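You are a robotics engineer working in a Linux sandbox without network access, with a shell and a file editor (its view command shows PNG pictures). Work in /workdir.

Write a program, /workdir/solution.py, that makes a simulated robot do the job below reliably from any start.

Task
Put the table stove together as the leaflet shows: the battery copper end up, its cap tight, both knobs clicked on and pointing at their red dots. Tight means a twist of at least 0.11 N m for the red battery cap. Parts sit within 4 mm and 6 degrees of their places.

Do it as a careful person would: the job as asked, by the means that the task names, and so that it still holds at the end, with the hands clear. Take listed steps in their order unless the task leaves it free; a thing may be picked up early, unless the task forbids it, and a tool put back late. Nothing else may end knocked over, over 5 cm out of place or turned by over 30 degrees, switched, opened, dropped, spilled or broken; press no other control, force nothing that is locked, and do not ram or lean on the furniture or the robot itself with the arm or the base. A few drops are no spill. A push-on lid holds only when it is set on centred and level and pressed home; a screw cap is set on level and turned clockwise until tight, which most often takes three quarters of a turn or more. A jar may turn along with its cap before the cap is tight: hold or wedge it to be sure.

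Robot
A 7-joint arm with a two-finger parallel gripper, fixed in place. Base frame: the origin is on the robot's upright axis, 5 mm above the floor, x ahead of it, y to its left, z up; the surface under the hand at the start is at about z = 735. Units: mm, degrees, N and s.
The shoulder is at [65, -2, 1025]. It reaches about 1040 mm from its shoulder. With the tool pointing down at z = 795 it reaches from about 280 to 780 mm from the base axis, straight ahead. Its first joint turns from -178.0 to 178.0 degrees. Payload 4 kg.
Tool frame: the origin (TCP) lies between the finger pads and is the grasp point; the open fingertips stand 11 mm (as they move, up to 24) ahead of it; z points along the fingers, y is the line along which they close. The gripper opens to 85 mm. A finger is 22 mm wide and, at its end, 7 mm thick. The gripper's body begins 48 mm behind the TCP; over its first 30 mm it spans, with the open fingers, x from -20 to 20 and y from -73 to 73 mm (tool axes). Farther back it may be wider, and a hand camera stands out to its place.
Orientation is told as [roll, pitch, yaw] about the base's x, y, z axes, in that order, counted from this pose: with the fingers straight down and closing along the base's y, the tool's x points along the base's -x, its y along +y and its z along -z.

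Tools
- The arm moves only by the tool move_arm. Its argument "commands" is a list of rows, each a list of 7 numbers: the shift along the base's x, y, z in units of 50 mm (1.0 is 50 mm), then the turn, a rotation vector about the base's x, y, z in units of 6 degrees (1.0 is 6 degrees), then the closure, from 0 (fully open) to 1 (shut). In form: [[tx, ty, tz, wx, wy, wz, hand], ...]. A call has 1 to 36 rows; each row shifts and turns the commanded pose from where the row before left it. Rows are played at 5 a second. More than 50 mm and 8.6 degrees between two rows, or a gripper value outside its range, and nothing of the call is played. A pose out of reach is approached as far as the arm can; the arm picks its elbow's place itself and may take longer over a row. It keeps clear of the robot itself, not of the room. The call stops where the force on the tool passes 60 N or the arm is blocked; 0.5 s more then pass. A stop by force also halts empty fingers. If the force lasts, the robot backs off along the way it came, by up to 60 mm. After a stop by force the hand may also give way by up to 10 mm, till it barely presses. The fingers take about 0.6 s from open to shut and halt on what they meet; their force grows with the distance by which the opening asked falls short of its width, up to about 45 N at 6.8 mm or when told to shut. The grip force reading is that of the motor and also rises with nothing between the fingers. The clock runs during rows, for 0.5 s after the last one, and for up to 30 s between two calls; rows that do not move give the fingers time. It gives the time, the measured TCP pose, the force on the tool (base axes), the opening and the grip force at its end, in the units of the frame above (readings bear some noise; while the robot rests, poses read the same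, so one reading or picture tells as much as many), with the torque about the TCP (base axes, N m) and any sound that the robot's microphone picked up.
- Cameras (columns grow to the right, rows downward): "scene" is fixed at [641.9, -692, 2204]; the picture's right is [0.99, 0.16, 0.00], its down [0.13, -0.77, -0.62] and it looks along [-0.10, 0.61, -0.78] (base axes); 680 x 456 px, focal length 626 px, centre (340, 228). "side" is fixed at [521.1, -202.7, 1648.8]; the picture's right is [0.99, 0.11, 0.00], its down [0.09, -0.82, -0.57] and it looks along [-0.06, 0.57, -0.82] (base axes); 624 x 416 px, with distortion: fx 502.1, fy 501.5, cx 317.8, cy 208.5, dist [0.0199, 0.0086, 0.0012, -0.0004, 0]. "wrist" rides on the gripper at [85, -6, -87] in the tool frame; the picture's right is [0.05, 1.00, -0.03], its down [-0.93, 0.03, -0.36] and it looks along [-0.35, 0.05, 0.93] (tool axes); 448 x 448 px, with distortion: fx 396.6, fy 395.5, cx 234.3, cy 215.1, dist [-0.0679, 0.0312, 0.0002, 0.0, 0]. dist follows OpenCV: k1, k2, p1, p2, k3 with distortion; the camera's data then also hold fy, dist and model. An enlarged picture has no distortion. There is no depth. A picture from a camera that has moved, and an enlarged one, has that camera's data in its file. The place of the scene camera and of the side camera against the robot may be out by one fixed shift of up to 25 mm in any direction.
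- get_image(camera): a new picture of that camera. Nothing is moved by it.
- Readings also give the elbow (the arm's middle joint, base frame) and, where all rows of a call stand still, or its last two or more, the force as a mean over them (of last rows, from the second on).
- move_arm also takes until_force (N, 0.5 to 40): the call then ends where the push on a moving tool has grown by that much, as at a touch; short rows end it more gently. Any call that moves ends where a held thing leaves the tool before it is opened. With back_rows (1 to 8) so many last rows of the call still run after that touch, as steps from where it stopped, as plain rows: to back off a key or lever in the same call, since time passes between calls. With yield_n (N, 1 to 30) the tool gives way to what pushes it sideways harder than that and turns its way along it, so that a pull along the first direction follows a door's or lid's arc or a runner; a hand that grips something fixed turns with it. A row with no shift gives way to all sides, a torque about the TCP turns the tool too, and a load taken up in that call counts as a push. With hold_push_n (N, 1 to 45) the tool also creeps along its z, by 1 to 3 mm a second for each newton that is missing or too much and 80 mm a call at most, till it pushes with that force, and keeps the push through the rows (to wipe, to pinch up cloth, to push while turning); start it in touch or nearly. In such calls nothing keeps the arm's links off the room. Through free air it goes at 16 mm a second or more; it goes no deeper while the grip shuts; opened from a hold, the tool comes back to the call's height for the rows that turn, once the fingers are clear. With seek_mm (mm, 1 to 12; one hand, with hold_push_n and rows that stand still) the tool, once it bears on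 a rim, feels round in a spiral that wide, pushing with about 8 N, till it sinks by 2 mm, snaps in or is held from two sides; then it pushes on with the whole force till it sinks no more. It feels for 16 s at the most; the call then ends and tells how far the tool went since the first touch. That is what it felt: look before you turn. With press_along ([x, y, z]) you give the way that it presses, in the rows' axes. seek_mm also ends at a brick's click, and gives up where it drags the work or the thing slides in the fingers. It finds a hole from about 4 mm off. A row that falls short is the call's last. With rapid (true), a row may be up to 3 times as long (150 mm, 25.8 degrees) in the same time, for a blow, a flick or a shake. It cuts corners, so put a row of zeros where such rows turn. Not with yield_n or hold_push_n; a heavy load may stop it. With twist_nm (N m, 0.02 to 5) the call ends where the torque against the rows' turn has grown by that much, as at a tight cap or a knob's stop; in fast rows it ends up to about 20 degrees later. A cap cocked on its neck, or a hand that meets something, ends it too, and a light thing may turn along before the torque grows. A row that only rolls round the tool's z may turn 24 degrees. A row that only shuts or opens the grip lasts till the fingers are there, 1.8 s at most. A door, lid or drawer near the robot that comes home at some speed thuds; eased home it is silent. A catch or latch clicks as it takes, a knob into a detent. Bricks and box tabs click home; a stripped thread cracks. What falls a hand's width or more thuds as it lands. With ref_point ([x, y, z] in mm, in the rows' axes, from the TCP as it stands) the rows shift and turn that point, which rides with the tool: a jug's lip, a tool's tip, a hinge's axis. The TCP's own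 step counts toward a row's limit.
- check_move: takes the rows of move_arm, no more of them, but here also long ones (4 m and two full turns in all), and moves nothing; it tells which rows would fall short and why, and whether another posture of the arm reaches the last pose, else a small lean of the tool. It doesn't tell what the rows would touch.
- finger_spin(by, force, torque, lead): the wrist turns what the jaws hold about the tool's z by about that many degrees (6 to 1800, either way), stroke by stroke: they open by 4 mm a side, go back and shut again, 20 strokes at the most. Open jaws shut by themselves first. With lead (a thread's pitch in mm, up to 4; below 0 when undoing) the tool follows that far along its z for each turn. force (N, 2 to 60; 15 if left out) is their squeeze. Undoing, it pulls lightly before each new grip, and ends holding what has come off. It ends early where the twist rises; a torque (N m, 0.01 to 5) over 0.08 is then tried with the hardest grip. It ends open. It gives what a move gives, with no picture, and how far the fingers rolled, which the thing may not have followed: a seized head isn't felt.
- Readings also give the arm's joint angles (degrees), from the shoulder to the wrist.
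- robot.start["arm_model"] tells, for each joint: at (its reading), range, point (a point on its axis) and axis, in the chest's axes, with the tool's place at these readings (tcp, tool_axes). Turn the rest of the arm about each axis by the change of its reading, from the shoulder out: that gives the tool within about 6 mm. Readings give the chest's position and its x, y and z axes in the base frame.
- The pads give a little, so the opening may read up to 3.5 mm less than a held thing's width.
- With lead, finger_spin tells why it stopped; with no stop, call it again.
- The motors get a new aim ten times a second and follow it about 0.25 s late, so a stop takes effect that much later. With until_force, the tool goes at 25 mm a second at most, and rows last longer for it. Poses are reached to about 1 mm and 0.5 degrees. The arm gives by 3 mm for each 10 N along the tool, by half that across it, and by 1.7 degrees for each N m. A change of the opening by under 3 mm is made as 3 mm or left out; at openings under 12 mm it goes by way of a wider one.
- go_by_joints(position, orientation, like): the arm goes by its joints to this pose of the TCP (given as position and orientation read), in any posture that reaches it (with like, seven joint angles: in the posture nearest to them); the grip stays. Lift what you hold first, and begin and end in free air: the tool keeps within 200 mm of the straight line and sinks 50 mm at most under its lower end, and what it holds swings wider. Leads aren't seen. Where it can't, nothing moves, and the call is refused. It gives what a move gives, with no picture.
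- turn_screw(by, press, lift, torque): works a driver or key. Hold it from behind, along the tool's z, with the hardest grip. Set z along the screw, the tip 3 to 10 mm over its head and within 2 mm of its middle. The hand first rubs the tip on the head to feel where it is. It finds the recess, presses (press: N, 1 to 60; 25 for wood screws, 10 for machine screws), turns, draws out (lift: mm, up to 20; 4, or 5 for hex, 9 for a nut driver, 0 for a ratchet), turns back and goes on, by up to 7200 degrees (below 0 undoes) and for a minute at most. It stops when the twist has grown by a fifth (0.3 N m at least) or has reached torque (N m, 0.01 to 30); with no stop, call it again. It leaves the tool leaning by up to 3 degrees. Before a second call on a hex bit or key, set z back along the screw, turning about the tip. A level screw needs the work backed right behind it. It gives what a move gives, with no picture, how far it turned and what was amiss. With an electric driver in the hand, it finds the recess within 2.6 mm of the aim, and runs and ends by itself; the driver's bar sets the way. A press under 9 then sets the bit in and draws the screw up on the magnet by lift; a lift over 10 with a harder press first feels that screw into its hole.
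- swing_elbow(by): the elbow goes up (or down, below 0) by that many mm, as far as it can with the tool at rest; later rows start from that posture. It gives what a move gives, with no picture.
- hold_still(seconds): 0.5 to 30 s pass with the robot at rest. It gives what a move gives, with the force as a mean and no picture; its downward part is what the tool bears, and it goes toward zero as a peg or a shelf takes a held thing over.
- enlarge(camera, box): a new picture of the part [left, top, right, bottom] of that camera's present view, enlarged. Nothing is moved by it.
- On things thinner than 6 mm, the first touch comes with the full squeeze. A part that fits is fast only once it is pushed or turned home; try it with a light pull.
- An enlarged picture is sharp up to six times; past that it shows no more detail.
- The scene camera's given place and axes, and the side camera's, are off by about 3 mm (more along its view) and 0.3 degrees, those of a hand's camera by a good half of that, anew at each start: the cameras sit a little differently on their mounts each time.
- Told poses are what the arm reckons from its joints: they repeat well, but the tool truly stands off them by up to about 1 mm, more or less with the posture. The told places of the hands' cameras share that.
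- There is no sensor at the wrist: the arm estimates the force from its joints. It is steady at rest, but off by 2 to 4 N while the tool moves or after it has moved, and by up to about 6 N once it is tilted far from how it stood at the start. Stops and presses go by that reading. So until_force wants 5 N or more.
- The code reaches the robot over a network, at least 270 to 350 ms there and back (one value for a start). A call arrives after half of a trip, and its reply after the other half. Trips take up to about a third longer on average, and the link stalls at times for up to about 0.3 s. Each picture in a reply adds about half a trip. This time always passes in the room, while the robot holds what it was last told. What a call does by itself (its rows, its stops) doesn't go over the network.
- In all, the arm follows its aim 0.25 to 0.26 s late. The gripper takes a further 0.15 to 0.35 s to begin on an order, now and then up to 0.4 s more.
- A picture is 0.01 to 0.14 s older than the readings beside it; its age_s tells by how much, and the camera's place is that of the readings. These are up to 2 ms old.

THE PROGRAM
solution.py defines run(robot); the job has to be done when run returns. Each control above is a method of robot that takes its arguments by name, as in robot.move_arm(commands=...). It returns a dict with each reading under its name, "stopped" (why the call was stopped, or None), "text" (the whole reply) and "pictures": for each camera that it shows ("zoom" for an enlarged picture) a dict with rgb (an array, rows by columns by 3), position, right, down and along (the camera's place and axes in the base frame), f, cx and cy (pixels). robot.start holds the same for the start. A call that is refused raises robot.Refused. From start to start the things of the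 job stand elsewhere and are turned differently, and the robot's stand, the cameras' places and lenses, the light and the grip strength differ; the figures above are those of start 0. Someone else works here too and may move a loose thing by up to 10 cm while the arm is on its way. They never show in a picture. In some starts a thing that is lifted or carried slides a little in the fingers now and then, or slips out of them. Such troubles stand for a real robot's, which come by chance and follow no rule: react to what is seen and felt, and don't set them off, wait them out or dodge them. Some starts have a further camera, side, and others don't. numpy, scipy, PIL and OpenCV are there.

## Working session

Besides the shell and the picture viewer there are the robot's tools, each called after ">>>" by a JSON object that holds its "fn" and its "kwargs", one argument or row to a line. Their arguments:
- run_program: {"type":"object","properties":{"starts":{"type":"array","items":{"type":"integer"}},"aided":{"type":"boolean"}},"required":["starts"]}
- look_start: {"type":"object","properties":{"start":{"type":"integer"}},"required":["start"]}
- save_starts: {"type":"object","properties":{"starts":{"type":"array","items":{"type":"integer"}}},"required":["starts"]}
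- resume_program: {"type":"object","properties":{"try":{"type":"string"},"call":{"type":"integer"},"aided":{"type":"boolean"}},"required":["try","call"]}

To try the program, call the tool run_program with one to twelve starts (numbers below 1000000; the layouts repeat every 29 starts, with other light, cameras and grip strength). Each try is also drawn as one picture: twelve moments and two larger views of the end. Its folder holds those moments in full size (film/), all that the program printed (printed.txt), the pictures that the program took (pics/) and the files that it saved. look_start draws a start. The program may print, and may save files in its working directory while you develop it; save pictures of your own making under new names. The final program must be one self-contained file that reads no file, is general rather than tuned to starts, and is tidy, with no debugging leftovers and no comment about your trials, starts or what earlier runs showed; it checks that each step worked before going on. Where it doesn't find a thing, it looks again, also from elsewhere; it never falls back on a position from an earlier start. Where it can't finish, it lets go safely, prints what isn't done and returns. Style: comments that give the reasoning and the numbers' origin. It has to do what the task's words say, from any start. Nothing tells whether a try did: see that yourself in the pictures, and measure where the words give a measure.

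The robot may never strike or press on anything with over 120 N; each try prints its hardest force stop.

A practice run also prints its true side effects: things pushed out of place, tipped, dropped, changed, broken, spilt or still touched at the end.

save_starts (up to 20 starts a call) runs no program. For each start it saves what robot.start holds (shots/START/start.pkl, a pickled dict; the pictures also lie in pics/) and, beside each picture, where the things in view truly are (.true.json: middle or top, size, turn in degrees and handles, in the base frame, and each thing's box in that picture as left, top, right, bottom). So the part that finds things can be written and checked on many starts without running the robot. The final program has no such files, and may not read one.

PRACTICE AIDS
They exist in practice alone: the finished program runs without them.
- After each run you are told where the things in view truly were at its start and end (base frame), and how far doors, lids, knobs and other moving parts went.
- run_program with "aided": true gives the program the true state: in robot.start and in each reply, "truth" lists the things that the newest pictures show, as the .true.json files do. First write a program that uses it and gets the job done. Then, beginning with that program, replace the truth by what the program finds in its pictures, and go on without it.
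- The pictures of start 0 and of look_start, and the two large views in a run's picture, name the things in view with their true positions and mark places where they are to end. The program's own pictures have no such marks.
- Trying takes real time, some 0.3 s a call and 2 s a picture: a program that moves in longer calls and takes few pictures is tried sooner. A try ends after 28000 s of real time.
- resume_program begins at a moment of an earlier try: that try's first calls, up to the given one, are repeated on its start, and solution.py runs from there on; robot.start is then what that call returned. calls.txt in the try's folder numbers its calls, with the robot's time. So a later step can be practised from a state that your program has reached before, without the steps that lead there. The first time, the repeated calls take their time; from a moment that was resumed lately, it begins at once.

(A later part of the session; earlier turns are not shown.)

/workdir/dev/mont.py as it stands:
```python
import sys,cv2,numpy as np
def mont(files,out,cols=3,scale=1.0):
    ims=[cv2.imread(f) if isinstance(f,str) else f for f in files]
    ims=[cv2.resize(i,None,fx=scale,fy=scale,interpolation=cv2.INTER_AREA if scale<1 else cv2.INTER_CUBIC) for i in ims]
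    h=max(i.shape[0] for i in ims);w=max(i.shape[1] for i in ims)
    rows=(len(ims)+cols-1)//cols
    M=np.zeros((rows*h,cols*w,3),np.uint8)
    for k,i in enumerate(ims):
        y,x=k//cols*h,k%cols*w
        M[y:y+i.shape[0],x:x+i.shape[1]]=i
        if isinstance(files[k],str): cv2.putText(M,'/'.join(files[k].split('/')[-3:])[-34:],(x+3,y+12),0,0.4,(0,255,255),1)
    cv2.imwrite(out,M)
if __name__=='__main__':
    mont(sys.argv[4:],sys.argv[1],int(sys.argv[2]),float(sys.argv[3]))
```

```bash
cd /workdir/dev && cat p1_math.py p2_solids.py
```

```text
import functools
import itertools
from dataclasses import dataclass

import cv2
import numpy as np
from numpy.lib.stride_tricks import sliding_window_view
from scipy.spatial.transform import Rotation

# ---------------------------------------------------------------- geometry
# Millimetres and degrees throughout; a pose is a 4 x 4 matrix.

X, Y, Z = np.eye(3)
norm = np.linalg.norm


def unit(v):
    return v / np.maximum(norm(v, axis=-1, keepdims=True), 1e-12)


def wrap(degrees):
    return (degrees + 180) % 360 - 180


def heading(v):
    return np.degrees(np.arctan2(v[1], v[0]))


def angle_between(a, b):
    return np.degrees(np.arccos(np.clip(unit(a) @ unit(b), -1, 1)))


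def shift(v):
    pose = np.eye(4)
    pose[:3, 3] = v
    return pose


def turn(vector, about=(0, 0, 0)):
    """The turn by a rotation vector (degrees) about a point."""
    pose = np.eye(4)
    pose[:3, :3] = cv2.Rodrigues(np.radians(np.asarray(vector, float)))[0]
    pose[:3, 3] = about - pose[:3, :3] @ about
    return pose


def turn_vector(pose):
    return Rotation.from_matrix(pose[:3, :3]).as_rotvec(degrees=True)


def swing(a, b, about=(0, 0, 0)):
    """The shortest turn that takes direction a to direction b."""
    axis = np.cross(a, b)
    if norm(axis) < 1e-9:
        axis = np.cross(a, X if abs(a[0]) < 0.9 else Y)
    return turn(unit(axis) * angle_between(a, b), about)


def inverse(pose):
    out = np.eye(4)
    out[:3, :3] = pose[:3, :3].T
    out[:3, 3] = -pose[:3, :3].T @ pose[:3, 3]
    return out


def apply(pose, points):
    return np.asarray(points, float) @ pose[:3, :3].T + pose[:3, 3]


def origin(pose):
    return pose[:3, 3]


def axis_of(pose):
    return pose[:3, 2]


def tilt_of(pose):
    return angle_between(axis_of(pose), Z)


def ramp(value, zero, one):
    return np.clip((value - zero) / (one - zero), 0, 1)


# ---------------------------------------------------------------- solids
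# A solid tells which of its edges and surface spots face an eye, which
# points it hides from that eye, and how far points are from it.

DARK, BRASS, RED, GREY = range(4)
RAY_START = 0.25    # a sight line begins this far off its own surface


class Lathe:
    """A solid of revolution. Its (r, z) outline runs anticlockwise; smooth corners show no edge."""

    def __init__(self, colour, outline, smooth=(), scale=1.0):
        self.colour = colour
        self.a = np.array(outline) * scale
        self.b = np.roll(self.a, -1, axis=0)
        self.normal = unit(self.b - self.a)[:, ::-1] * [1, -1]
        self.rims = np.array([p for k, p in enumerate(self.a) if p[0] > 0 and k not in smooth])
        self.faces = (self.a[:, 0] > 0) | (self.b[:, 0] > 0)

    @staticmethod
    def circles(rims, step):
        counts = np.maximum(2 * np.pi * rims[:, 0] / step, 8).astype(int)
        phi = np.concatenate([(np.arange(n) + 0.4 * k) * 2 * np.pi / n for k, n in enumerate(counts)])
        r, z = np.repeat(rims, counts, axis=0).T
        cos, sin = np.cos(phi), np.sin(phi)
        return np.c_[r * cos, r * sin, z], np.c_[-sin, cos, 0 * z]

    def edges(self, eye, step):
        """Points and tangents on the rims, and on the flanks where sight lines graze."""
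        points, tangents = ([part] for part in self.circles(self.rims, step))
        off_axis, towards = np.hypot(*eye[:2]), np.arctan2(eye[1], eye[0])
        for a, b, (nr, nz) in zip(self.a[self.faces], self.b[self.faces], self.normal[self.faces]):
            count, graze = int(norm(b - a) / step), nr * a[0] - nz * (eye[2] - a[1])
            if count and abs(graze) < abs(nr) * off_axis:
                for phi in towards + np.array([-1, 1]) * np.arccos(graze / (nr * off_axis)):
                    plane = np.array([[np.cos(phi), np.sin(phi), 0], Z])
                    points.append((a + np.outer((np.arange(count) + 0.5) / count, b - a)) @ plane)
                    tangents.append(np.tile(unit(b - a) @ plane, (count, 1)))
        return np.vstack(points), np.vstack(tangents)

    def spots(self, step):
        broad = self.faces & (norm(self.b - self.a, axis=1) > 2.2)
        return self.circles((self.a + self.b)[broad] / 2, step)[0]

    def hides(self, eye, points):
        p, d = points.T, unit(eye - points).T
        a, b, normal = (v[self.faces].T[:, :, None] for v in (self.a, self.b, self.normal))
        # Each face lies on nr * r + nz * z = const: a quadratic along the sight line.
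        k0, k1 = normal[0] * a[0] + normal[1] * (a[1] - p[2]), -normal[1] * d[2]
        qa = normal[0] ** 2 * (d[0] ** 2 + d[1] ** 2) - k1 ** 2
        qb = normal[0] ** 2 * (p[0] * d[0] + p[1] * d[1]) - k0 * k1
        qc = normal[0] ** 2 * (p[0] ** 2 + p[1] ** 2) - k0 ** 2
        square = qb ** 2 - qa * qc
        hidden = np.zeros(len(points), bool)
        for sign in (-1, 1):
            t = (sign * np.sqrt(np.maximum(square, 0)) - qb) / np.where(qa == 0, 1e-12, qa)
            r, z = np.hypot(p[0] + t * d[0], p[1] + t * d[1]) - a[0], p[2] + t * d[2] - a[1]
            along = (r * (b[0] - a[0]) + z * (b[1] - a[1])) / ((b - a) ** 2).sum(0)
            on_face = (abs(r * normal[0] + z * normal[1]) < 1e-3) & (along > 0) & (along < 1)
            hidden |= (on_face & (t > RAY_START)).any(0)
        return hidden

    def distance(self, points):
        offset = np.c_[norm(points[:, :2], axis=1), points[:, 2]][:, None] - self.a[self.faces]
        side = (self.b - self.a)[self.faces]
        along = np.clip((offset * side).sum(-1) / (side ** 2).sum(-1), 0, 1)
        nearest = norm(offset - along[..., None] * side, axis=-1).min(1)
        # Inside, a line drawn outwards crosses the outline an odd number of times.
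        level = (offset[..., 1] > 0) != (offset[..., 1] > side[:, 1])
        outwards = (offset * self.normal[self.faces]).sum(-1) * side[:, 1] < 0
        return np.where((level & outwards).sum(1) % 2, -nearest, nearest)


class Box:
    """A cuboid between two corners, turned about the z axis."""

    def __init__(self, colour, low, high, yaw=0, scale=1.0):
        self.colour = colour
        self.low, self.high = np.minimum(low, high) * scale, np.maximum(low, high) * scale
        self.axes = turn(Z * yaw)[:3, :3]

    def _ticks(self, axis, step):
        count = int(round((self.high - self.low)[axis] / step))
        return self.low[axis] + (np.arange(count) + 0.5) / max(count, 1) * (self.high - self.low)[axis]

    def _grid(self, step, running):
        lines = [self._ticks(k, step) if k in running else (self.low[k], self.high[k]) for k in range(3)]
        return np.stack(np.meshgrid(*lines), -1).reshape(-1, 3) @ self.axes.T

    def edges(self, eye, step):
        points = [self._grid(step, [k]) for k in range(3)]
        return np.vstack(points), np.repeat(self.axes.T, [len(p) for p in points], axis=0)

    def spots(self, step):
        return np.vstack([self._grid(step, pair) for pair in ((0, 1), (0, 2), (1, 2))])

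    def corners(self):
        return self._grid(1, [])

    def hides(self, eye, points):
        p, d = points @ self.axes, unit(eye - points) @ self.axes
        d = np.where(d == 0, 1e-12, d)
        t0, t1 = (self.low - p) / d, (self.high - p) / d
        enter, leave = np.minimum(t0, t1).max(1), np.maximum(t0, t1).min(1)
        return (leave > np.maximum(enter, 0) + RAY_START) & (enter < norm(eye - points, axis=1))

    def distance(self, points):
        p = points @ self.axes
        beyond = np.maximum(self.low - p, p - self.high)
        return norm(np.maximum(beyond, 0), axis=-1) + np.minimum(beyond.max(-1), 0)


class Shape:
    """A rigid thing made of solids, with the origin under its middle when upright.

    period is the turn about z after which it looks the same; 0 means round."""

    def __init__(self, name, solids, period=0):
        self.name, self.solids, self.period = name, solids, period
        self.outline = np.vstack([s.edges(1e4 * Z, 2.0)[0] for s in solids])
        self.radius = norm(self.outline[:, :2], axis=1).max()
        self.height = self.outline[:, 2].max()
        self.middle = Z * (self.outline[:, 2].min() + self.height) / 2
        self.extent = norm(self.outline - self.middle, axis=1).max()
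        spots = [s.spots(self.extent / 5) for s in solids]
        self.spots = np.vstack(spots)
        self.colours = np.repeat([s.colour for s in solids], [len(p) for p in spots])
        self._aspects = {}

    def hides(self, eye, points):
        return np.any([s.hides(eye, points) for s in self.solids], axis=0)

    def edges(self, eye, step):
        points, tangents = map(np.vstack, zip(*(s.edges(eye, step) for s in self.solids)))
        shown = ~self.hides(eye, points)
        return points[shown], tangents[shown]

    def aspect(self, eye):
        """A sparse sample of the edges and spots that show; shared by sight lines within 4 degrees."""
        key = tuple(np.round(unit(eye - self.middle) * 8))
        if key not in self._aspects:
            eye = self.middle + 350 * unit(np.array(key))
            points, tangents = self.edges(eye, self.extent / 9)
            few = np.linspace(0, len(points) - 1, min(len(points), 110)).astype(int)
            shown = np.flatnonzero(~self.hides(eye, self.spots))
            shown = shown[np.linspace(0, len(shown) - 1, min(len(shown), 30)).astype(int)]
            self._aspects[key] = points[few], tangents[few], self.spots[shown], self.colours[shown]
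        return self._aspects[key]


@dataclass(eq=False)
class Thing:
    """A shape at a pose, with how well (0 to 1) and how wholly a picture showed it."""

    shape: Shape
    pose: np.ndarray
    quality: float = 0.0
    seen: float = 1.0

    @property
    def middle(self):
        return apply(self.pose, self.shape.middle)

    @property
    def outline(self):
        return apply(self.pose, self.shape.outline)

    @property
    def foot(self):
        return self.outline[:, 2].min()

    def moved(self, motion):
        return Thing(self.shape, motion @ self.pose, self.quality, self.seen)

    def hides(self, eye, points):
        back = inverse(self.pose)
        return self.shape.hides(apply(back, eye), apply(back, points))

    def distance(self, points, far=25.0):
        """From each point to the surface, negative inside; anything beyond far counts as far."""
        result = np.full(len(points), far)
        near = norm(points - self.middle, axis=1) < self.shape.extent + far
        if near.any():
            local = apply(inverse(self.pose), points[near])
            result[near] = np.min([s.distance(local) for s in self.shape.solids], axis=0)
        return np.minimum(result, far)
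```

```bash
cd /workdir/dev && cat p3_kit.py p4_vision.py
```

```text
# ---------------------------------------------------------------- the stove and its parts
# Dimensions are measured from close pictures of a middle-sized stove. A real
# one is a few percent larger or smaller, all of its parts by the same factor.

BURNER_X, BURNER_Y = 74.1, 28.5     # stove frame: origin amid the top, y away from the knobs
SPINDLE_X, SPINDLE_Y = 44.5, -81.6  # each red dot lies straight along +y from its spindle
WELL_X, WELL_Y = 118.7, -74.0
BODY_HEIGHT = 59.5
MAT_HEIGHT = 10.0                   # the draining boards on which most parts lie


def catalogue(scale):
    """Every shape of the job at the given size, by name."""
    def lathe(colour, *outline, smooth=()):
        return Lathe(colour, outline, smooth, scale)

    def box(colour, low, high, yaw=0):
        return Box(colour, low, high, yaw, scale)

    def peg(colour, r, low, high, chamfer):
        return lathe(colour, (0, low), (r, low), (r, high - chamfer), (r - chamfer, high), (0, high))

    def rod(colour, r, low, high):
        return lathe(colour, (0, low), (r, low), (r, high), (0, high))

    shapes = [
        Shape("body", [box(GREY, (-153, -113, -BODY_HEIGHT), (153, 113, 0)),
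                       box(BRASS, (153, 45, -55), (165, 70, -30))], 360),
        Shape("boss", [peg(GREY, 19, 0, 9.5, 1.9), peg(BRASS, 7.6, 9.5, 20.9, 1.9)]),
        Shape("spindle", [peg(BRASS, 2.85, 0, 11.4, 0.95)]),
        Shape("well", [lathe(DARK, (8.5, 0), (10.3, 0), (10.3, 11.5), (8.5, 11.5), smooth=[0])]),
        Shape("drip bowl", [lathe(GREY, (20.1, 0), (44.8, 0), (49.05, 14.2), (46.5, 14.2),
                                  (40.9, 2.8), (20.1, 2.8))]),
        # The leaflet's view from above has the prongs on the stove's diagonals.
        Shape("pot stand", [lathe(DARK, (51.3, 0), (58.9, 0), (58.9, 8), (51.3, 8))]
              + [box(DARK, (inner, -2.4, low), (58.8, 2.4, high), yaw) for yaw in (45, 135, 225, 315)
                 for inner, low, high in ((52.2, 8, 55.3), (19.3, 46.5, 55.3))], 90),
        # The white pointer lies along +y. The bar's rounded edges show a little inside its true size.
        Shape("knob", [lathe(DARK, (0, 0), (16.25, 0), (16.25, 9.95), (14.27, 12.25), (0, 12.25)),
                       box(DARK, (-5.5, -14.3, 12.25), (5.5, 14.3, 23.4)),
                       box(GREY, (-1.58, 1.77, 24.39), (1.58, 13.5, 24.4))], 360),
        Shape("battery", [rod(DARK, 6.6, 0, 32.3), rod(BRASS, 6.6, 32.3, 46.4), rod(GREY, 2.5, 46.4, 48)]),
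        Shape("battery cap", [lathe(RED, (0, 0), (14.58, 0), (14.58, 16.9), (14.24, 16.9), (14.24, 18.95),
                                    (12.35, 20.9), (0, 20.9), smooth=[3])]),
    ]
    for size, r in (("large", 26.65), ("small", 20.95)):
        step, bore = r - 7.1, r - 6.45
        shapes += [
            Shape(f"{size} burner head", [lathe(GREY, (8.2, 0), (r, 0), (r, 13), (r - 0.6, 13.6), (step, 13.6),
                                                (step, 17.2), (step - 1.2, 18.4), (8.2, 18.4))]),
            Shape(f"{size} flame ring", [lathe(BRASS, (bore, 0), (r, 0), (r, 10.8), (r - 0.6, 11.4), (bore, 11.4))]),
            Shape(f"{size} burner lid", [lathe(DARK, (0, 0), (step, 0), (step, 6.1), (r + 0.75, 6.1),
                                               (r + 0.75, 12.65), (r - 0.3, 13.7), (0, 13.7), smooth=[5])]),
        ]
    return {shape.name: shape for shape in shapes}


# ---------------------------------------------------------------- the hand

FULL_GAP = 85.0


def fingertip(gap):
    """How far the tips stand ahead of the TCP: 11 mm open, 24 shut, on the arc of a 57.5 mm link."""
    return np.sqrt(57.5 ** 2 - (gap / 2 - 5.5) ** 2) - 33.2


@functools.cache
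def hand_shape(gap):
    """The hand as boxes in the tool frame, the two pads and their backs first."""
    tip, half = fingertip(gap), gap / 2
    boxes = [((-wide, side * inner, tip - back), (wide, side * outer, tip - front))
             for wide, inner, outer, back, front in (
                 (11, half, half + 7, 38, 0), (9, half + 7, half + 13, 38, 5),
                 (14, half, half + 27, 55, 35), (20, 0, 56 + gap / 5, 115, 55))
             for side in (-1, 1)]
    boxes += [((-42, -45, -330), (42, 45, -85)),    # palm and wrist
              ((-60, -18, -118), (-36, 18, -72)),   # cable box
              ((55, -22, -125), (100, 22, -70)),    # camera
              ((36, -46, -170), (74, 46, -125))]    # the wrist's own camera housing
    return Shape("hand", [Box(DARK, *corners) for corners in boxes], 360)


@functools.cache
def finger_shape(gap):
    """What of the hand its own camera can see."""
    return Shape("fingers", hand_shape(gap).solids[:8], 360)


# ---------------------------------------------------------------- seeing
# Things are found by sliding their projected edges and colours over a picture,
# and measured by fitting those edges to the picture's own.

BINS = 8            # edge directions told apart in a search
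SEARCH_GRAIN = 0.8  # mm per pixel in a search: 16 pixels across the battery, the thinnest part
CELL = 32           # one projection serves this many pixels each way before perspective spoils it


def camera_pose(picture):
    u, _, vt = np.linalg.svd(np.column_stack([picture["right"], picture["down"], picture["along"]]))
    pose = shift(picture["position"])
    pose[:3, :3] = u @ vt
    return pose


def colour_classes(rgb):
    """Degrees of DARK, BRASS, RED and GREY. Ratios of channels outlast shadows and colour casts."""
    r, g, b = np.moveaxis(rgb.astype(np.float32), -1, 0)
    brightest = np.maximum(np.maximum(r, g), b)
    red = ramp((r - g) / (r + 8), 0.36, 0.5)
    brass = ramp((np.minimum(r, g) - b) / (g + 8), 0.22, 0.38) * (1 - red)
    plain = 1 - np.maximum(red, brass)
    return np.stack([ramp(brightest, 115, 80) * plain, brass, red, ramp(brightest, 35, 65) * plain])


def gradients(rgb):
    """The picture's slopes per channel, and the least slope that stands out of its grain."""
    smooth = cv2.GaussianBlur(rgb.astype(np.float32), (0, 0), 0.9)
    gx, gy = cv2.Sobel(smooth, -1, 1, 0) / 8, cv2.Sobel(smooth, -1, 0, 1) / 8
    return gx, gy, max(0.8, 1.5 * float(np.median(np.sqrt((gx ** 2 + gy ** 2).sum(-1)))))


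class View:
    """An undistorted picture with its camera's pose; hand is what of the robot may be in it."""

    def __init__(self, rgb, pose, f, centre, hand):
        self.rgb, self.pose, self.f, self.centre, self.hand = rgb, pose, f, np.asarray(centre), hand
        self.eye = origin(pose)
        self.size = np.array(rgb.shape[1::-1])
        self.gx, self.gy, self.grain = gradients(rgb)
        self._reduced = {}

    def project(self, points):
        local = (points - self.eye) @ self.pose[:3, :3]
        return local[..., :2] / np.maximum(local[..., 2:], 1) * self.f + self.centre

    def depth(self, point):
        return (point - self.eye) @ axis_of(self.pose)

    def ray(self, pixels):
        flat = (np.asarray(pixels) - self.centre) / self.f
        return unit(flat @ self.pose[:3, :2].T + axis_of(self.pose))

    def on_level(self, pixel, z):
        ray = self.ray(pixel)
        return self.eye + ray * (z - self.eye[2]) / min(ray[2], -0.2)

    def shows(self, points, blockers=()):
        pixels = self.project(points)
        shown = ((pixels > 2) & (pixels < self.size - 3)).all(1)
        for thing in (*self.hand, *blockers):
            shown &= ~thing.hides(self.eye, points)
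        return shown

    def colours_at(self, points):
        column, row = np.clip(np.round(self.project(points)), 0, self.size - 1).astype(int).T
        return self.rgb[row, column]

    def reduced(self, depth):
        """This view at the search's grain for things that far away."""
        width = int(self.size[0] * min(1, depth / self.f / SEARCH_GRAIN)) // 16 * 16 + 16
        if width not in self._reduced:
            factor = width / self.size[0]
            rgb = cv2.resize(self.rgb, None, fx=factor, fy=factor, interpolation=cv2.INTER_AREA)
            self._reduced[width] = View(rgb, self.pose, self.f * factor, (self.centre + 0.5) * factor - 0.5, self.hand)
        return self._reduced[width]

    def evidence(self):
        """For each edge direction, then each colour: every CELL-wide window of its map, by centre pixel."""
        xx, yy, xy = ((a * b).sum(-1) for a, b in ((self.gx, self.gx), (self.gy, self.gy), (self.gx, self.gy)))
        slope = np.sqrt(xx + yy)
        # Only ridges count, so that a strong edge is no broader than a faint one.
        strength = ramp(slope, self.grain, 3 * self.grain) * (slope > 0.7 * cv2.dilate(slope, np.ones((3, 3))))
        doubled = np.arctan2(2 * xy, xx - yy)
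        maps = [strength * ramp(np.cos(doubled - 2 * np.pi * k / BINS), 0.5, 0.9) for k in range(BINS)]
        maps = [cv2.GaussianBlur(cv2.dilate(m, np.ones((3, 3))), (0, 0), 0.8) for m in maps]
        maps = (np.concatenate([maps, colour_classes(self.rgb)]) * 255).astype(np.uint8)
        maps = np.pad(maps, ((0, 0), (3 * CELL, 3 * CELL), (3 * CELL, 3 * CELL)))
        return sliding_window_view(maps, (2 * CELL, 2 * CELL), (1, 2))[..., ::2, ::2]

    def support(self, layers, pixels):
        """The mean evidence for features at these pixels, for every second shift up to CELL each way."""
        column, row = np.clip(np.round(pixels) + 2 * CELL, 0, self.size + 4 * CELL).astype(int).T
        return self.evidence[layers, row, column].sum(0, dtype=np.uint16) / (255 * len(pixels))

    def edges_across(self, pixels, normals, reach, keep=7):
        """The picture's edges that cross each normal squarely: offsets in pixels, and strengths."""
        steps = np.arange(-int(reach) - 4, int(reach) + 5)
        tangents = normals[:, ::-1] * [1, -1]
        gx = gy = 0
        for aside in (-1.5, 0, 1.5):
            where = ((pixels + aside * tangents)[:, None] + steps[:, None] * normals[:, None]).astype(np.float32)
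            gx = gx + cv2.remap(self.gx, where, None, cv2.INTER_CUBIC) / 3
            gy = gy + cv2.remap(self.gy, where, None, cv2.INTER_CUBIC) / 3
        across, along = (norm(gx * d[:, None, :1] + gy * d[:, None, 1:], axis=2) for d in (normals, tangents))
        before, here, after = across[:, :-2], across[:, 1:-1], across[:, 2:]
        offsets = steps[1:-1] + np.clip((before - after) / np.minimum(2 * (before + after - 2 * here), -1e-6), -1, 1)
        strengths = ((here > before) & (here >= after)) * ramp(along[:, 1:-1] / (here + 1e-6), 0.55, 0.3)
        strengths *= 0.8 * ramp(here, 0.8 * self.grain, 2 * self.grain) + 0.2 * ramp(here, self.grain, 8 * self.grain)
        best = np.argsort(-strengths / (1 + abs(offsets) / len(steps)), axis=1)[:, :keep]
        return np.take_along_axis(offsets, best, 1), np.take_along_axis(strengths, best, 1)


def edge_equations(view, thing, blockers, reach):
    """How each shown edge point moves across its edge as the thing shifts and turns, and the
    picture's edges near it; lengths in mm at the thing's distance. Also the share that shows."""
    step = np.clip(thing.shape.extent / 14, 0.5, 3.0)
    points, tangents = thing.shape.edges(apply(inverse(thing.pose), view.eye), step)
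    points, tangents = apply(thing.pose, points), tangents @ thing.pose[:3, :3].T
    shown = view.shows(points, blockers)
    if shown.sum() < 12:
        return None
    points, tangents = points[shown], tangents[shown]
    pixels = view.project(points)
    normals = unit(view.project(points + 0.01 * tangents) - pixels)[:, ::-1] * [1, -1]
    per_mm = view.f / view.depth(thing.middle)
    shifts = np.stack([((view.project(points + 0.01 * d) - pixels) * normals).sum(1) for d in (X, Y, Z)], 1)
    shifts /= 0.01 * per_mm
    offsets, strengths = view.edges_across(pixels, normals, reach * per_mm)
    slopes = np.c_[shifts, np.radians(np.cross(points - thing.middle, shifts))]
    return slopes, offsets / per_mm, strengths, shown.mean()


def fit(view, thing, mm, degrees, blockers=()):
    """The thing, moved by about mm and degrees (numbers, or one per base axis) onto its edges.

    Chamfers and shadows put like edges a millimetre apart, so each round tries
    many starting points at once in the linearised problem and keeps the best."""
    spread = np.r_[np.broadcast_to(mm, 3), np.broadcast_to(degrees, 3)].astype(float)
    prior = np.diag(spread ** -2)
    sharp = 0.1 + 0.6 * view.depth(thing.middle) / view.f
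    doubt = min(3.0, spread[:3].max() + np.radians(spread[3:].max()) * thing.shape.extent / 3)
    random, moved = np.random.default_rng(0), np.zeros(6)
    for scatter, starts in ((doubt, 32), (doubt / 2, 24), (0.6, 24), (0.3, 8), (0, 1)):
        equations = edge_equations(view, thing, blockers, 2.5 * scatter + 3 * sharp)
        if equations is None:
            return Thing(thing.shape, thing.pose, 0.0, 0.0)
        slopes, offsets, strengths, seen = equations
        count = len(slopes)
        # Starts are drawn so that each moves the edges by about scatter, within the prior.
        trials = random.multivariate_normal(
            np.zeros(6), np.linalg.inv(4 * slopes.T @ slopes / count / (scatter + 1e-3) ** 2 + prior), starts)
        trials[0] = 0
        for width in np.geomspace(sharp + scatter / 2, sharp, 6):
            misses = offsets - (trials @ slopes.T)[..., None]
            votes = strengths * np.maximum(1 - (misses / (2.5 * width)) ** 2, 0) ** 2
            chosen = votes.argmax(2)[..., None]
            votes, misses = (np.take_along_axis(a, chosen, 2)[..., 0] for a in (votes, misses))
            # Neighbouring points err together: a whole outline counts as some 100 measurements.
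            weighted = (votes * 100 * seen / count / width ** 2)[:, None] * slopes.T
            pull = weighted @ misses[..., None] - ((moved + trials) @ prior)[..., None]
            trials = trials + np.linalg.solve(weighted @ slopes + prior, pull)[..., 0]
        best = np.argmax(votes.mean(1) - 0.004 * (((moved + trials) / spread) ** 2).sum(1))
        thing = thing.moved(shift(trials[best, :3]) @ turn(trials[best, 3:], thing.middle))
        moved += trials[best]
    return Thing(thing.shape, thing.pose, votes[best].mean() * colour_match(view, thing, blockers), seen)


def colour_match(view, thing, blockers):
    spots = apply(thing.pose, thing.shape.spots)
    shown = view.shows(spots, (thing, *blockers))
    if not shown.any():
        return 1.0
    classes = colour_classes(view.colours_at(spots[shown]))
    return float(ramp(classes[thing.shape.colours[shown], np.arange(shown.sum())].mean(), 0.3, 0.85))


def attitudes(shape, tilts):
    """Orientations at these tilts, so dense that no edge is more than about 3 mm from the nearest."""
    pitch = np.clip(np.degrees(6 / shape.extent), 6, 20)
    spins = np.arange(0, shape.period or 1, pitch)
    result = []
    for tilt in tilts:
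        sides = max(1, int(round(360 * np.sin(np.radians(tilt)) / max(pitch, 12))))
        for side in np.radians(np.arange(sides) * 360 / sides):
            result += [turn(tilt * np.array([np.cos(side), np.sin(side), 0])) @ turn(Z * s) for s in spins]
    return result


def proposals(view, shape, level, tilts):
    """Rough poses of the shape resting at that height, the likeliest first."""
    small = view.reduced(view.depth(view.on_level(view.size / 2, level)))
    cells = [np.array(c) for c in itertools.product(*(range(CELL, n + CELL - 8, 2 * CELL) for n in small.size))]
    found = []
    for number, attitude in enumerate(attitudes(shape, tilts)):
        sample = Thing(shape, attitude @ shift(-shape.middle))
        z, worthwhile = level - sample.foot, []
        for cell in cells:
            pose = shift(small.on_level(cell, z)) @ sample.pose
            points, tangents, spots, colours = shape.aspect(apply(inverse(pose), small.eye))
            colour = small.support(BINS + colours, small.project(apply(pose, spots)))
            if colour.max() < 0.2:
                continue
            pixels = small.project(apply(pose, points))
            dx, dy = (small.project(apply(pose, points + 0.1 * tangents)) - pixels).T
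            edges = small.support(np.round(np.arctan2(dx, -dy) / np.pi * BINS).astype(int) % BINS, pixels)
            score = edges * colour
            row, column = np.unravel_index(score.argmax(), score.shape)
            if score[row, column] > 0.06:
                worthwhile.append(cell)
            if score[row, column] > 0.25:
                place = small.on_level(cell + 2 * np.array([column, row]) - CELL, z)
                found.append(Thing(shape, shift(place) @ sample.pose, score[row, column]))
        # Where the first attitude finds next to nothing, no other will find the thing.
        if number == 0:
            cells = worthwhile
    return sorted(found, key=lambda thing: -thing.quality)


def search(view, shape, level, tilts, allowed=lambda thing: True, blockers=(), places=4):
    """Fitted poses at the likeliest places, the best first. Three attitudes are tried at each."""
    groups = []
    for rough in proposals(view, shape, level, tilts)[:3000]:
        group = next((g for g in groups if norm(g[0].middle - rough.middle) < shape.extent), None)
        if group is None and len(groups) < places and allowed(rough):
            groups.append([rough])
        elif group and len(group) < 3 and rough.quality > 0.8 * group[0].quality \
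                and all(norm(rough.pose[:3, :3] - other.pose[:3, :3]) > 0.4 for other in group):
            group.append(rough)
    found = [max((fit(view, rough, (4, 4, 7), 10, blockers) for rough in group), key=standing) for group in groups]
    return sorted(filter(allowed, found), key=standing, reverse=True)


def standing(thing):
    """Rank among rival fits: a part of a thing proves less than the whole, and most lie level."""
    return thing.quality * ramp(thing.seen, 0.1, 0.8) - 0.03 * ramp(tilt_of(thing.pose), 0, 30)


def crossing(eyes, rays):
    """The point nearest to several sight lines."""
    across = np.eye(3) - rays[:, :, None] * rays[:, None, :]
    return np.linalg.solve(across.sum(0), np.einsum("kij,kj->i", across, eyes))
```

```bash
cd /workdir/dev && cat lib.py t1.py x_base.py; ls; ls ../runs; cat ../solution.py | tail -60
```

```text
import glob,pickle,sys,time,json
sys.path.insert(0,'/workdir/dev')
from mont import mont
for _f in sorted(glob.glob('/workdir/dev/p[0-9]_*.py')): exec(compile(open(_f).read(),_f,'exec'))
np.set_printoptions(precision=2,suppress=True,linewidth=200)
def mkview(p,hand=()): return View(p['rgb'],camera_pose(p),p['f'],(p['cx']-.5,p['cy']-.5),hand)
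def draw(v,things,k=2,gam=.6,step=None,blockers=(),label=True):
    im=cv2.resize((255*(v.rgb[:,:,::-1]/255.)**gam).astype(np.uint8),None,fx=k,fy=k,interpolation=cv2.INTER_CUBIC)
    for t in things:
        P=apply(t.pose,t.shape.edges(apply(inverse(t.pose),v.eye),step or 5*v.depth(t.middle)/v.f/k*1.5)[0]); P=P[v.shows(P,blockers)]
        for u in v.project(P): cv2.circle(im,tuple(int(round(x*16)) for x in (u+.5)*k-.5),14,(255,0,255),-1,cv2.LINE_AA,4)
        if label: cv2.putText(im,'%s %.2f'%(t.shape.name[:1]+t.shape.name.split()[-1],t.quality),tuple(int(x) for x in np.clip(v.project(t.middle)*k,15,v.size*k-15)),0,.5,(0,255,255),1)
    return im
def stitch(tiles,hand=()):
    f=tiles[0]['f']; lo=np.min([-np.array([t['cx'],t['cy']])/t['f'] for t in tiles],0); hi=np.max([(448-np.array([t['cx'],t['cy']]))/t['f'] for t in tiles],0)
    size=((hi-lo)*f).astype(int); c=-lo*f-.5; out=np.zeros((size[1],size[0],3),np.uint8)
    for t in tiles:
        k=f/t['f']; M=np.array([[k,0,c[0]-k*(t['cx']-.5)],[0,k,c[1]-k*(t['cy']-.5)]])
        cv2.warpAffine(t['rgb'],M,tuple(size),out,cv2.INTER_LINEAR,cv2.BORDER_TRANSPARENT)
    return View(out,camera_pose(tiles[-1]),f,c,hand)
NAME={'iron pot stand':'pot stand','stove knob':'knob','red battery cap':'battery cap'}
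from lib import *
for s in map(int,sys.argv[1:]):
    L=pickle.load(open(f'/workdir/runs/005_start{s}/log.pkl','rb'))[:4]; T=L[0]['truth']
    cat=catalogue(T[0]['size'][0]/306); tz=T[0]['foot_top_z'][0]
    views=[]
    for l in L:
        P=shift(l['p']);P[:3,:3]=l['R']@np.diag([-1,1,-1]); views.append(stitch(l['tiles'],[Thing(finger_shape(85),P)]))
    for n,sh in cat.items():
        if n in('body','spindle'): continue
        t0=time.time(); tr=[t for t in T if NAME.get(t['name'],t['name'])==n]
        F=[f for v in views for f in search(v,sh,tz+(59.5 if n in('boss','well') else 6),[0])]
        if not tr: print(s,n,[(f.middle.round(),round(standing(f),2)) for f in sorted(F,key=standing)[::-1][:6]]); continue
        good=[[round(float(standing(f)),2) for f in F if norm(f.middle-t['centre'])<15] for t in tr]
        bad=sorted([round(float(standing(f)),2) for f in F if all(norm(f.middle-t['centre'])>=15 for t in tr)])[::-1][:3]
        print(s,n,good,[t['tilt'] for t in tr],'false',bad,'%.1fs'%(time.time()-t0))
import numpy as np, cv2, pickle, time
from scipy.spatial.transform import Rotation as Rot
DOWN=np.diag([-1.,1,-1])
def Rz(a): return Rot.from_euler('z',a,degrees=True).as_matrix()
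def Ry(a): return Rot.from_euler('y',a,degrees=True).as_matrix()
def Rx(a): return Rot.from_euler('x',a,degrees=True).as_matrix()
def wrap(a): return (a+180)%360-180
def azim(p): return np.degrees(np.arctan2(p[1],p[0]-60))
class A:
    def __init__(s,robot):
        s.r=robot; s.take(robot.start); s.g=0.; s.log=[]
    def take(s,r):
        s.last=r; s.p=np.array(r['position']); s.R=Rot.from_euler('xyz',r['orientation'],degrees=True).as_matrix(); s.q=np.array(r['joint angles'])
        if 'wrist' in r.get('pictures',{}): s.pic=r['pictures']['wrist']
        return r
    def say(s,tag=''):
        r=s.last
        print(tag,{k:v for k,v in r.items() if k not in('pictures','text','truth','elbow','chest position','chest axes','arm_model')},list(r.get('pictures',{})))
    def go(s,p,yaw=None,R=None,g=None,step=45,hold=0,**kw):
        p=np.array(p,float)
        if g is not None: s.g=g
        y0=np.degrees(np.arctan2(-s.R[0,1],s.R[1,1]))
        if R is None: R=s.R if yaw is None else Rz(yaw)
        y1=np.degrees(np.arctan2(-R[0,1],R[1,1]))
        j1=wrap(y1-azim(p)+180)
        j0=s.q[6]+wrap(y0-azim(s.p)+180-s.q[6])
        dy=j1-j0+azim(p)-azim(s.p)
        if yaw is None and abs(wrap(y1-y0))<1: dy=wrap(dy)
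        T0=Rz(-y0)@s.R;T1=Rz(-y1)@R
        dt=Rot.from_matrix(T1@T0.T).as_rotvec()
        n=int(max(1,np.ceil(np.linalg.norm(p-s.p)/step),np.ceil((abs(dy)+np.degrees(np.linalg.norm(dt)))/8)))
        Rs=[Rz(y0+dy*k/n)@Rot.from_rotvec(dt*k/n).as_matrix()@T0 for k in range(n+1)]
        rows=[[*((p-s.p)/n/50),*(Rot.from_matrix(Rs[k+1]@Rs[k].T).as_rotvec(degrees=True)/6),s.g] for k in range(n)]+[[0]*6+[s.g]]*hold
        rows=[[float(v) for v in r] for r in rows]
        for k in range(0,len(rows),36):
            r=s.take(s.r.move_arm(commands=rows[k:k+36],**kw))
            if r['stopped']: break
        return r
    def grip(s,g,n=1):
        s.g=g
        return s.take(s.r.move_arm(commands=[[0]*6+[g]]*n))
    def zoom(s,P,rad,tag,cam='wrist'):
        c=s.r.get_image(camera=cam)['pictures'][cam] if cam=='wrist' else s.r.start['pictures'][cam]
        d=np.array(P)-c['position']; z=d@c['along']
        u=c['cx']+c['f']*(d@c['right'])/z; v=c['cy']+c['f']*(d@c['down'])/z; h=max(c['f']*rad/z,20)
        H,W=c['rgb'].shape[:2]
        h=min(h,H/2); u=np.clip(u,h,W-h); v=np.clip(v,h,H-h)
        r=s.r.enlarge(camera=cam,box=[int(u-h),int(v-h),int(u+h),int(v+h)])
        s.log.append(dict(tag=tag,zoom=dict(r['pictures']['zoom']),full=dict(c),p=s.p,R=s.R,q=s.q,truth=r.get('truth')))
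    def save(s): pickle.dump(s.log,open('log.pkl','wb'))
g1.py
g2.py
g3.py
g4.py
g_core.py
g_solids.py
lib.py
mont.py
p1_math.py
p2_solids.py
p3_kit.py
p4_vision.py
t1.py
tab.py
v1.py
x_base.py
003_start0
004_start0
005_start29
005_start30
005_start31
005_start32
005_start33
005_start34
006_start0
        if R is None: R=s.R if yaw is None else Rz(yaw)
        y1=np.degrees(np.arctan2(-R[0,1],R[1,1]))
        j1=wrap(y1-azim(p)+180)
        j0=s.q[6]+wrap(y0-azim(s.p)+180-s.q[6])
        dy=j1-j0+azim(p)-azim(s.p)
        if yaw is None and abs(wrap(y1-y0))<1: dy=wrap(dy)
        T0=Rz(-y0)@s.R;T1=Rz(-y1)@R
        dt=Rot.from_matrix(T1@T0.T).as_rotvec()
        n=int(max(1,np.ceil(np.linalg.norm(p-s.p)/step),np.ceil((abs(dy)+np.degrees(np.linalg.norm(dt)))/8)))
        Rs=[Rz(y0+dy*k/n)@Rot.from_rotvec(dt*k/n).as_matrix()@T0 for k in range(n+1)]
        rows=[[*((p-s.p)/n/50),*(Rot.from_matrix(Rs[k+1]@Rs[k].T).as_rotvec(degrees=True)/6),s.g] for k in range(n)]+[[0]*6+[s.g]]*hold
        rows=[[float(v) for v in r] for r in rows]
        for k in range(0,len(rows),36):
            r=s.take(s.r.move_arm(commands=rows[k:k+36],**kw))
            if r['stopped']: break
        return r
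    def grip(s,g,n=1):
        s.g=g
        return s.take(s.r.move_arm(commands=[[0]*6+[g]]*n))
    def zoom(s,P,rad,tag,cam='wrist'):
        c=s.r.get_image(camera=cam)['pictures'][cam] if cam=='wrist' else s.r.start['pictures'][cam]
        d=np.array(P)-c['position']; z=d@c['along']
        u=c['cx']+c['f']*(d@c['right'])/z; v=c['cy']+c['f']*(d@c['down'])/z; h=max(c['f']*rad/z,20)
        H,W=c['rgb'].shape[:2]
        h=min(h,H/2); u=np.clip(u,h,W-h); v=np.clip(v,h,H-h)
        r=s.r.enlarge(camera=cam,box=[int(u-h),int(v-h),int(u+h),int(v+h)])
        s.log.append(dict(tag=tag,zoom=dict(r['pictures']['zoom']),full=dict(c),p=s.p,R=s.R,q=s.q,truth=r.get('truth')))
    def save(s): pickle.dump(s.log,open('log.pkl','wb'))
def run(robot):
    a=A(robot)
    def s(t): r=a.last; print(t,r['time_s'],r['position'],r['orientation'],r['force'],r['torque'],r['finger_gap'],r['gripper_force'],r['stopped'],[k for k in r if k not in robot.start and 'allow' not in k])
    def raw(rows,**k): return a.take(robot.move_arm(commands=rows,**k))
    S=lambda x,y,z: np.array([390.9,443.5,795.8])+Rz(-42)@[x,y,z]
    for yaw,tilt in((-42,0),(-132,-25),(-222,0),(-312,-25)):
        R=Rz(yaw)@Ry(tilt)
        a.go(S(80,-75,0)+R@[0,0,100],R=R,yaw=0)
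        a.zoom(S(118.5,-74,6),20,'well');a.zoom(S(44.5,-70,4),22,'sp')
        a.go(S(74,28,0)+R@[0,0,100],R=R,yaw=0);a.zoom(S(74,28.5,8),26,'jet')
    a.go(S(0,30,70),yaw=-132)
    for g in (0,.2,.35,.5,.65,.8,.9,1):
        a.grip(g); s(g); a.log.append(dict(tag='fing',zoom=dict(robot.enlarge(camera='wrist',box=[0,0,448,448])['pictures']['zoom']),p=a.p,R=a.R,gap=a.last['finger_gap']))
    for d in (0,0,.2,.2,.2,.2,.2,-.2,-.2,-.2,-.2,-.2,1,-1):
        raw([[d/50,0,0,0,0,0,1]]); s(d)
    a.go(S(0,30,35)); s('above')
    a.go(S(0,30,10),step=2,until_force=6); s('touch'); print(a.last['text'])
    raw([[0,0,0,0,0,0,1]]*2); s('still')
    for k in range(4): raw([[0,0,.02,0,0,0,1]]+[[0,0,0,0,0,0,1]]*2); s('up1')
    raw([[0,0,0,0,0,0,1]]*8,hold_push_n=15); s('push'); print(a.last['text'])
    raw([[0,0,0,0,0,0,1]]*2); s('still')
    raw([[0,0,.4,0,0,0,1]]); s('up20')
    a.go([480,150,1000],yaw=-175)
    for yaw,g in((-175,0),(-85,0),(-85,.6)):
        a.go([480,150,1100],R=Rx(-50)@Rz(yaw),g=g,yaw=0,hold=3); a.zoom(a.p+a.R@[0,0,70],130,'hand','side')
    R=Rz(-60)@Ry(0)
    R=Rz(48)@Ry(-50)@Rz(-90)
    a.go(S(60,190,120),R=R,g=0,yaw=0)
    for b in ([0,0,448,448],):
        a.log.append(dict(tag='leaf',zoom=dict(robot.enlarge(camera='wrist',box=b)['pictures']['zoom'])))
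    a.log.append(dict(tag='leaf',zoom=dict(robot.enlarge(camera='side',box=[370,110,460,185])['pictures']['zoom'])))
    a.save()
```

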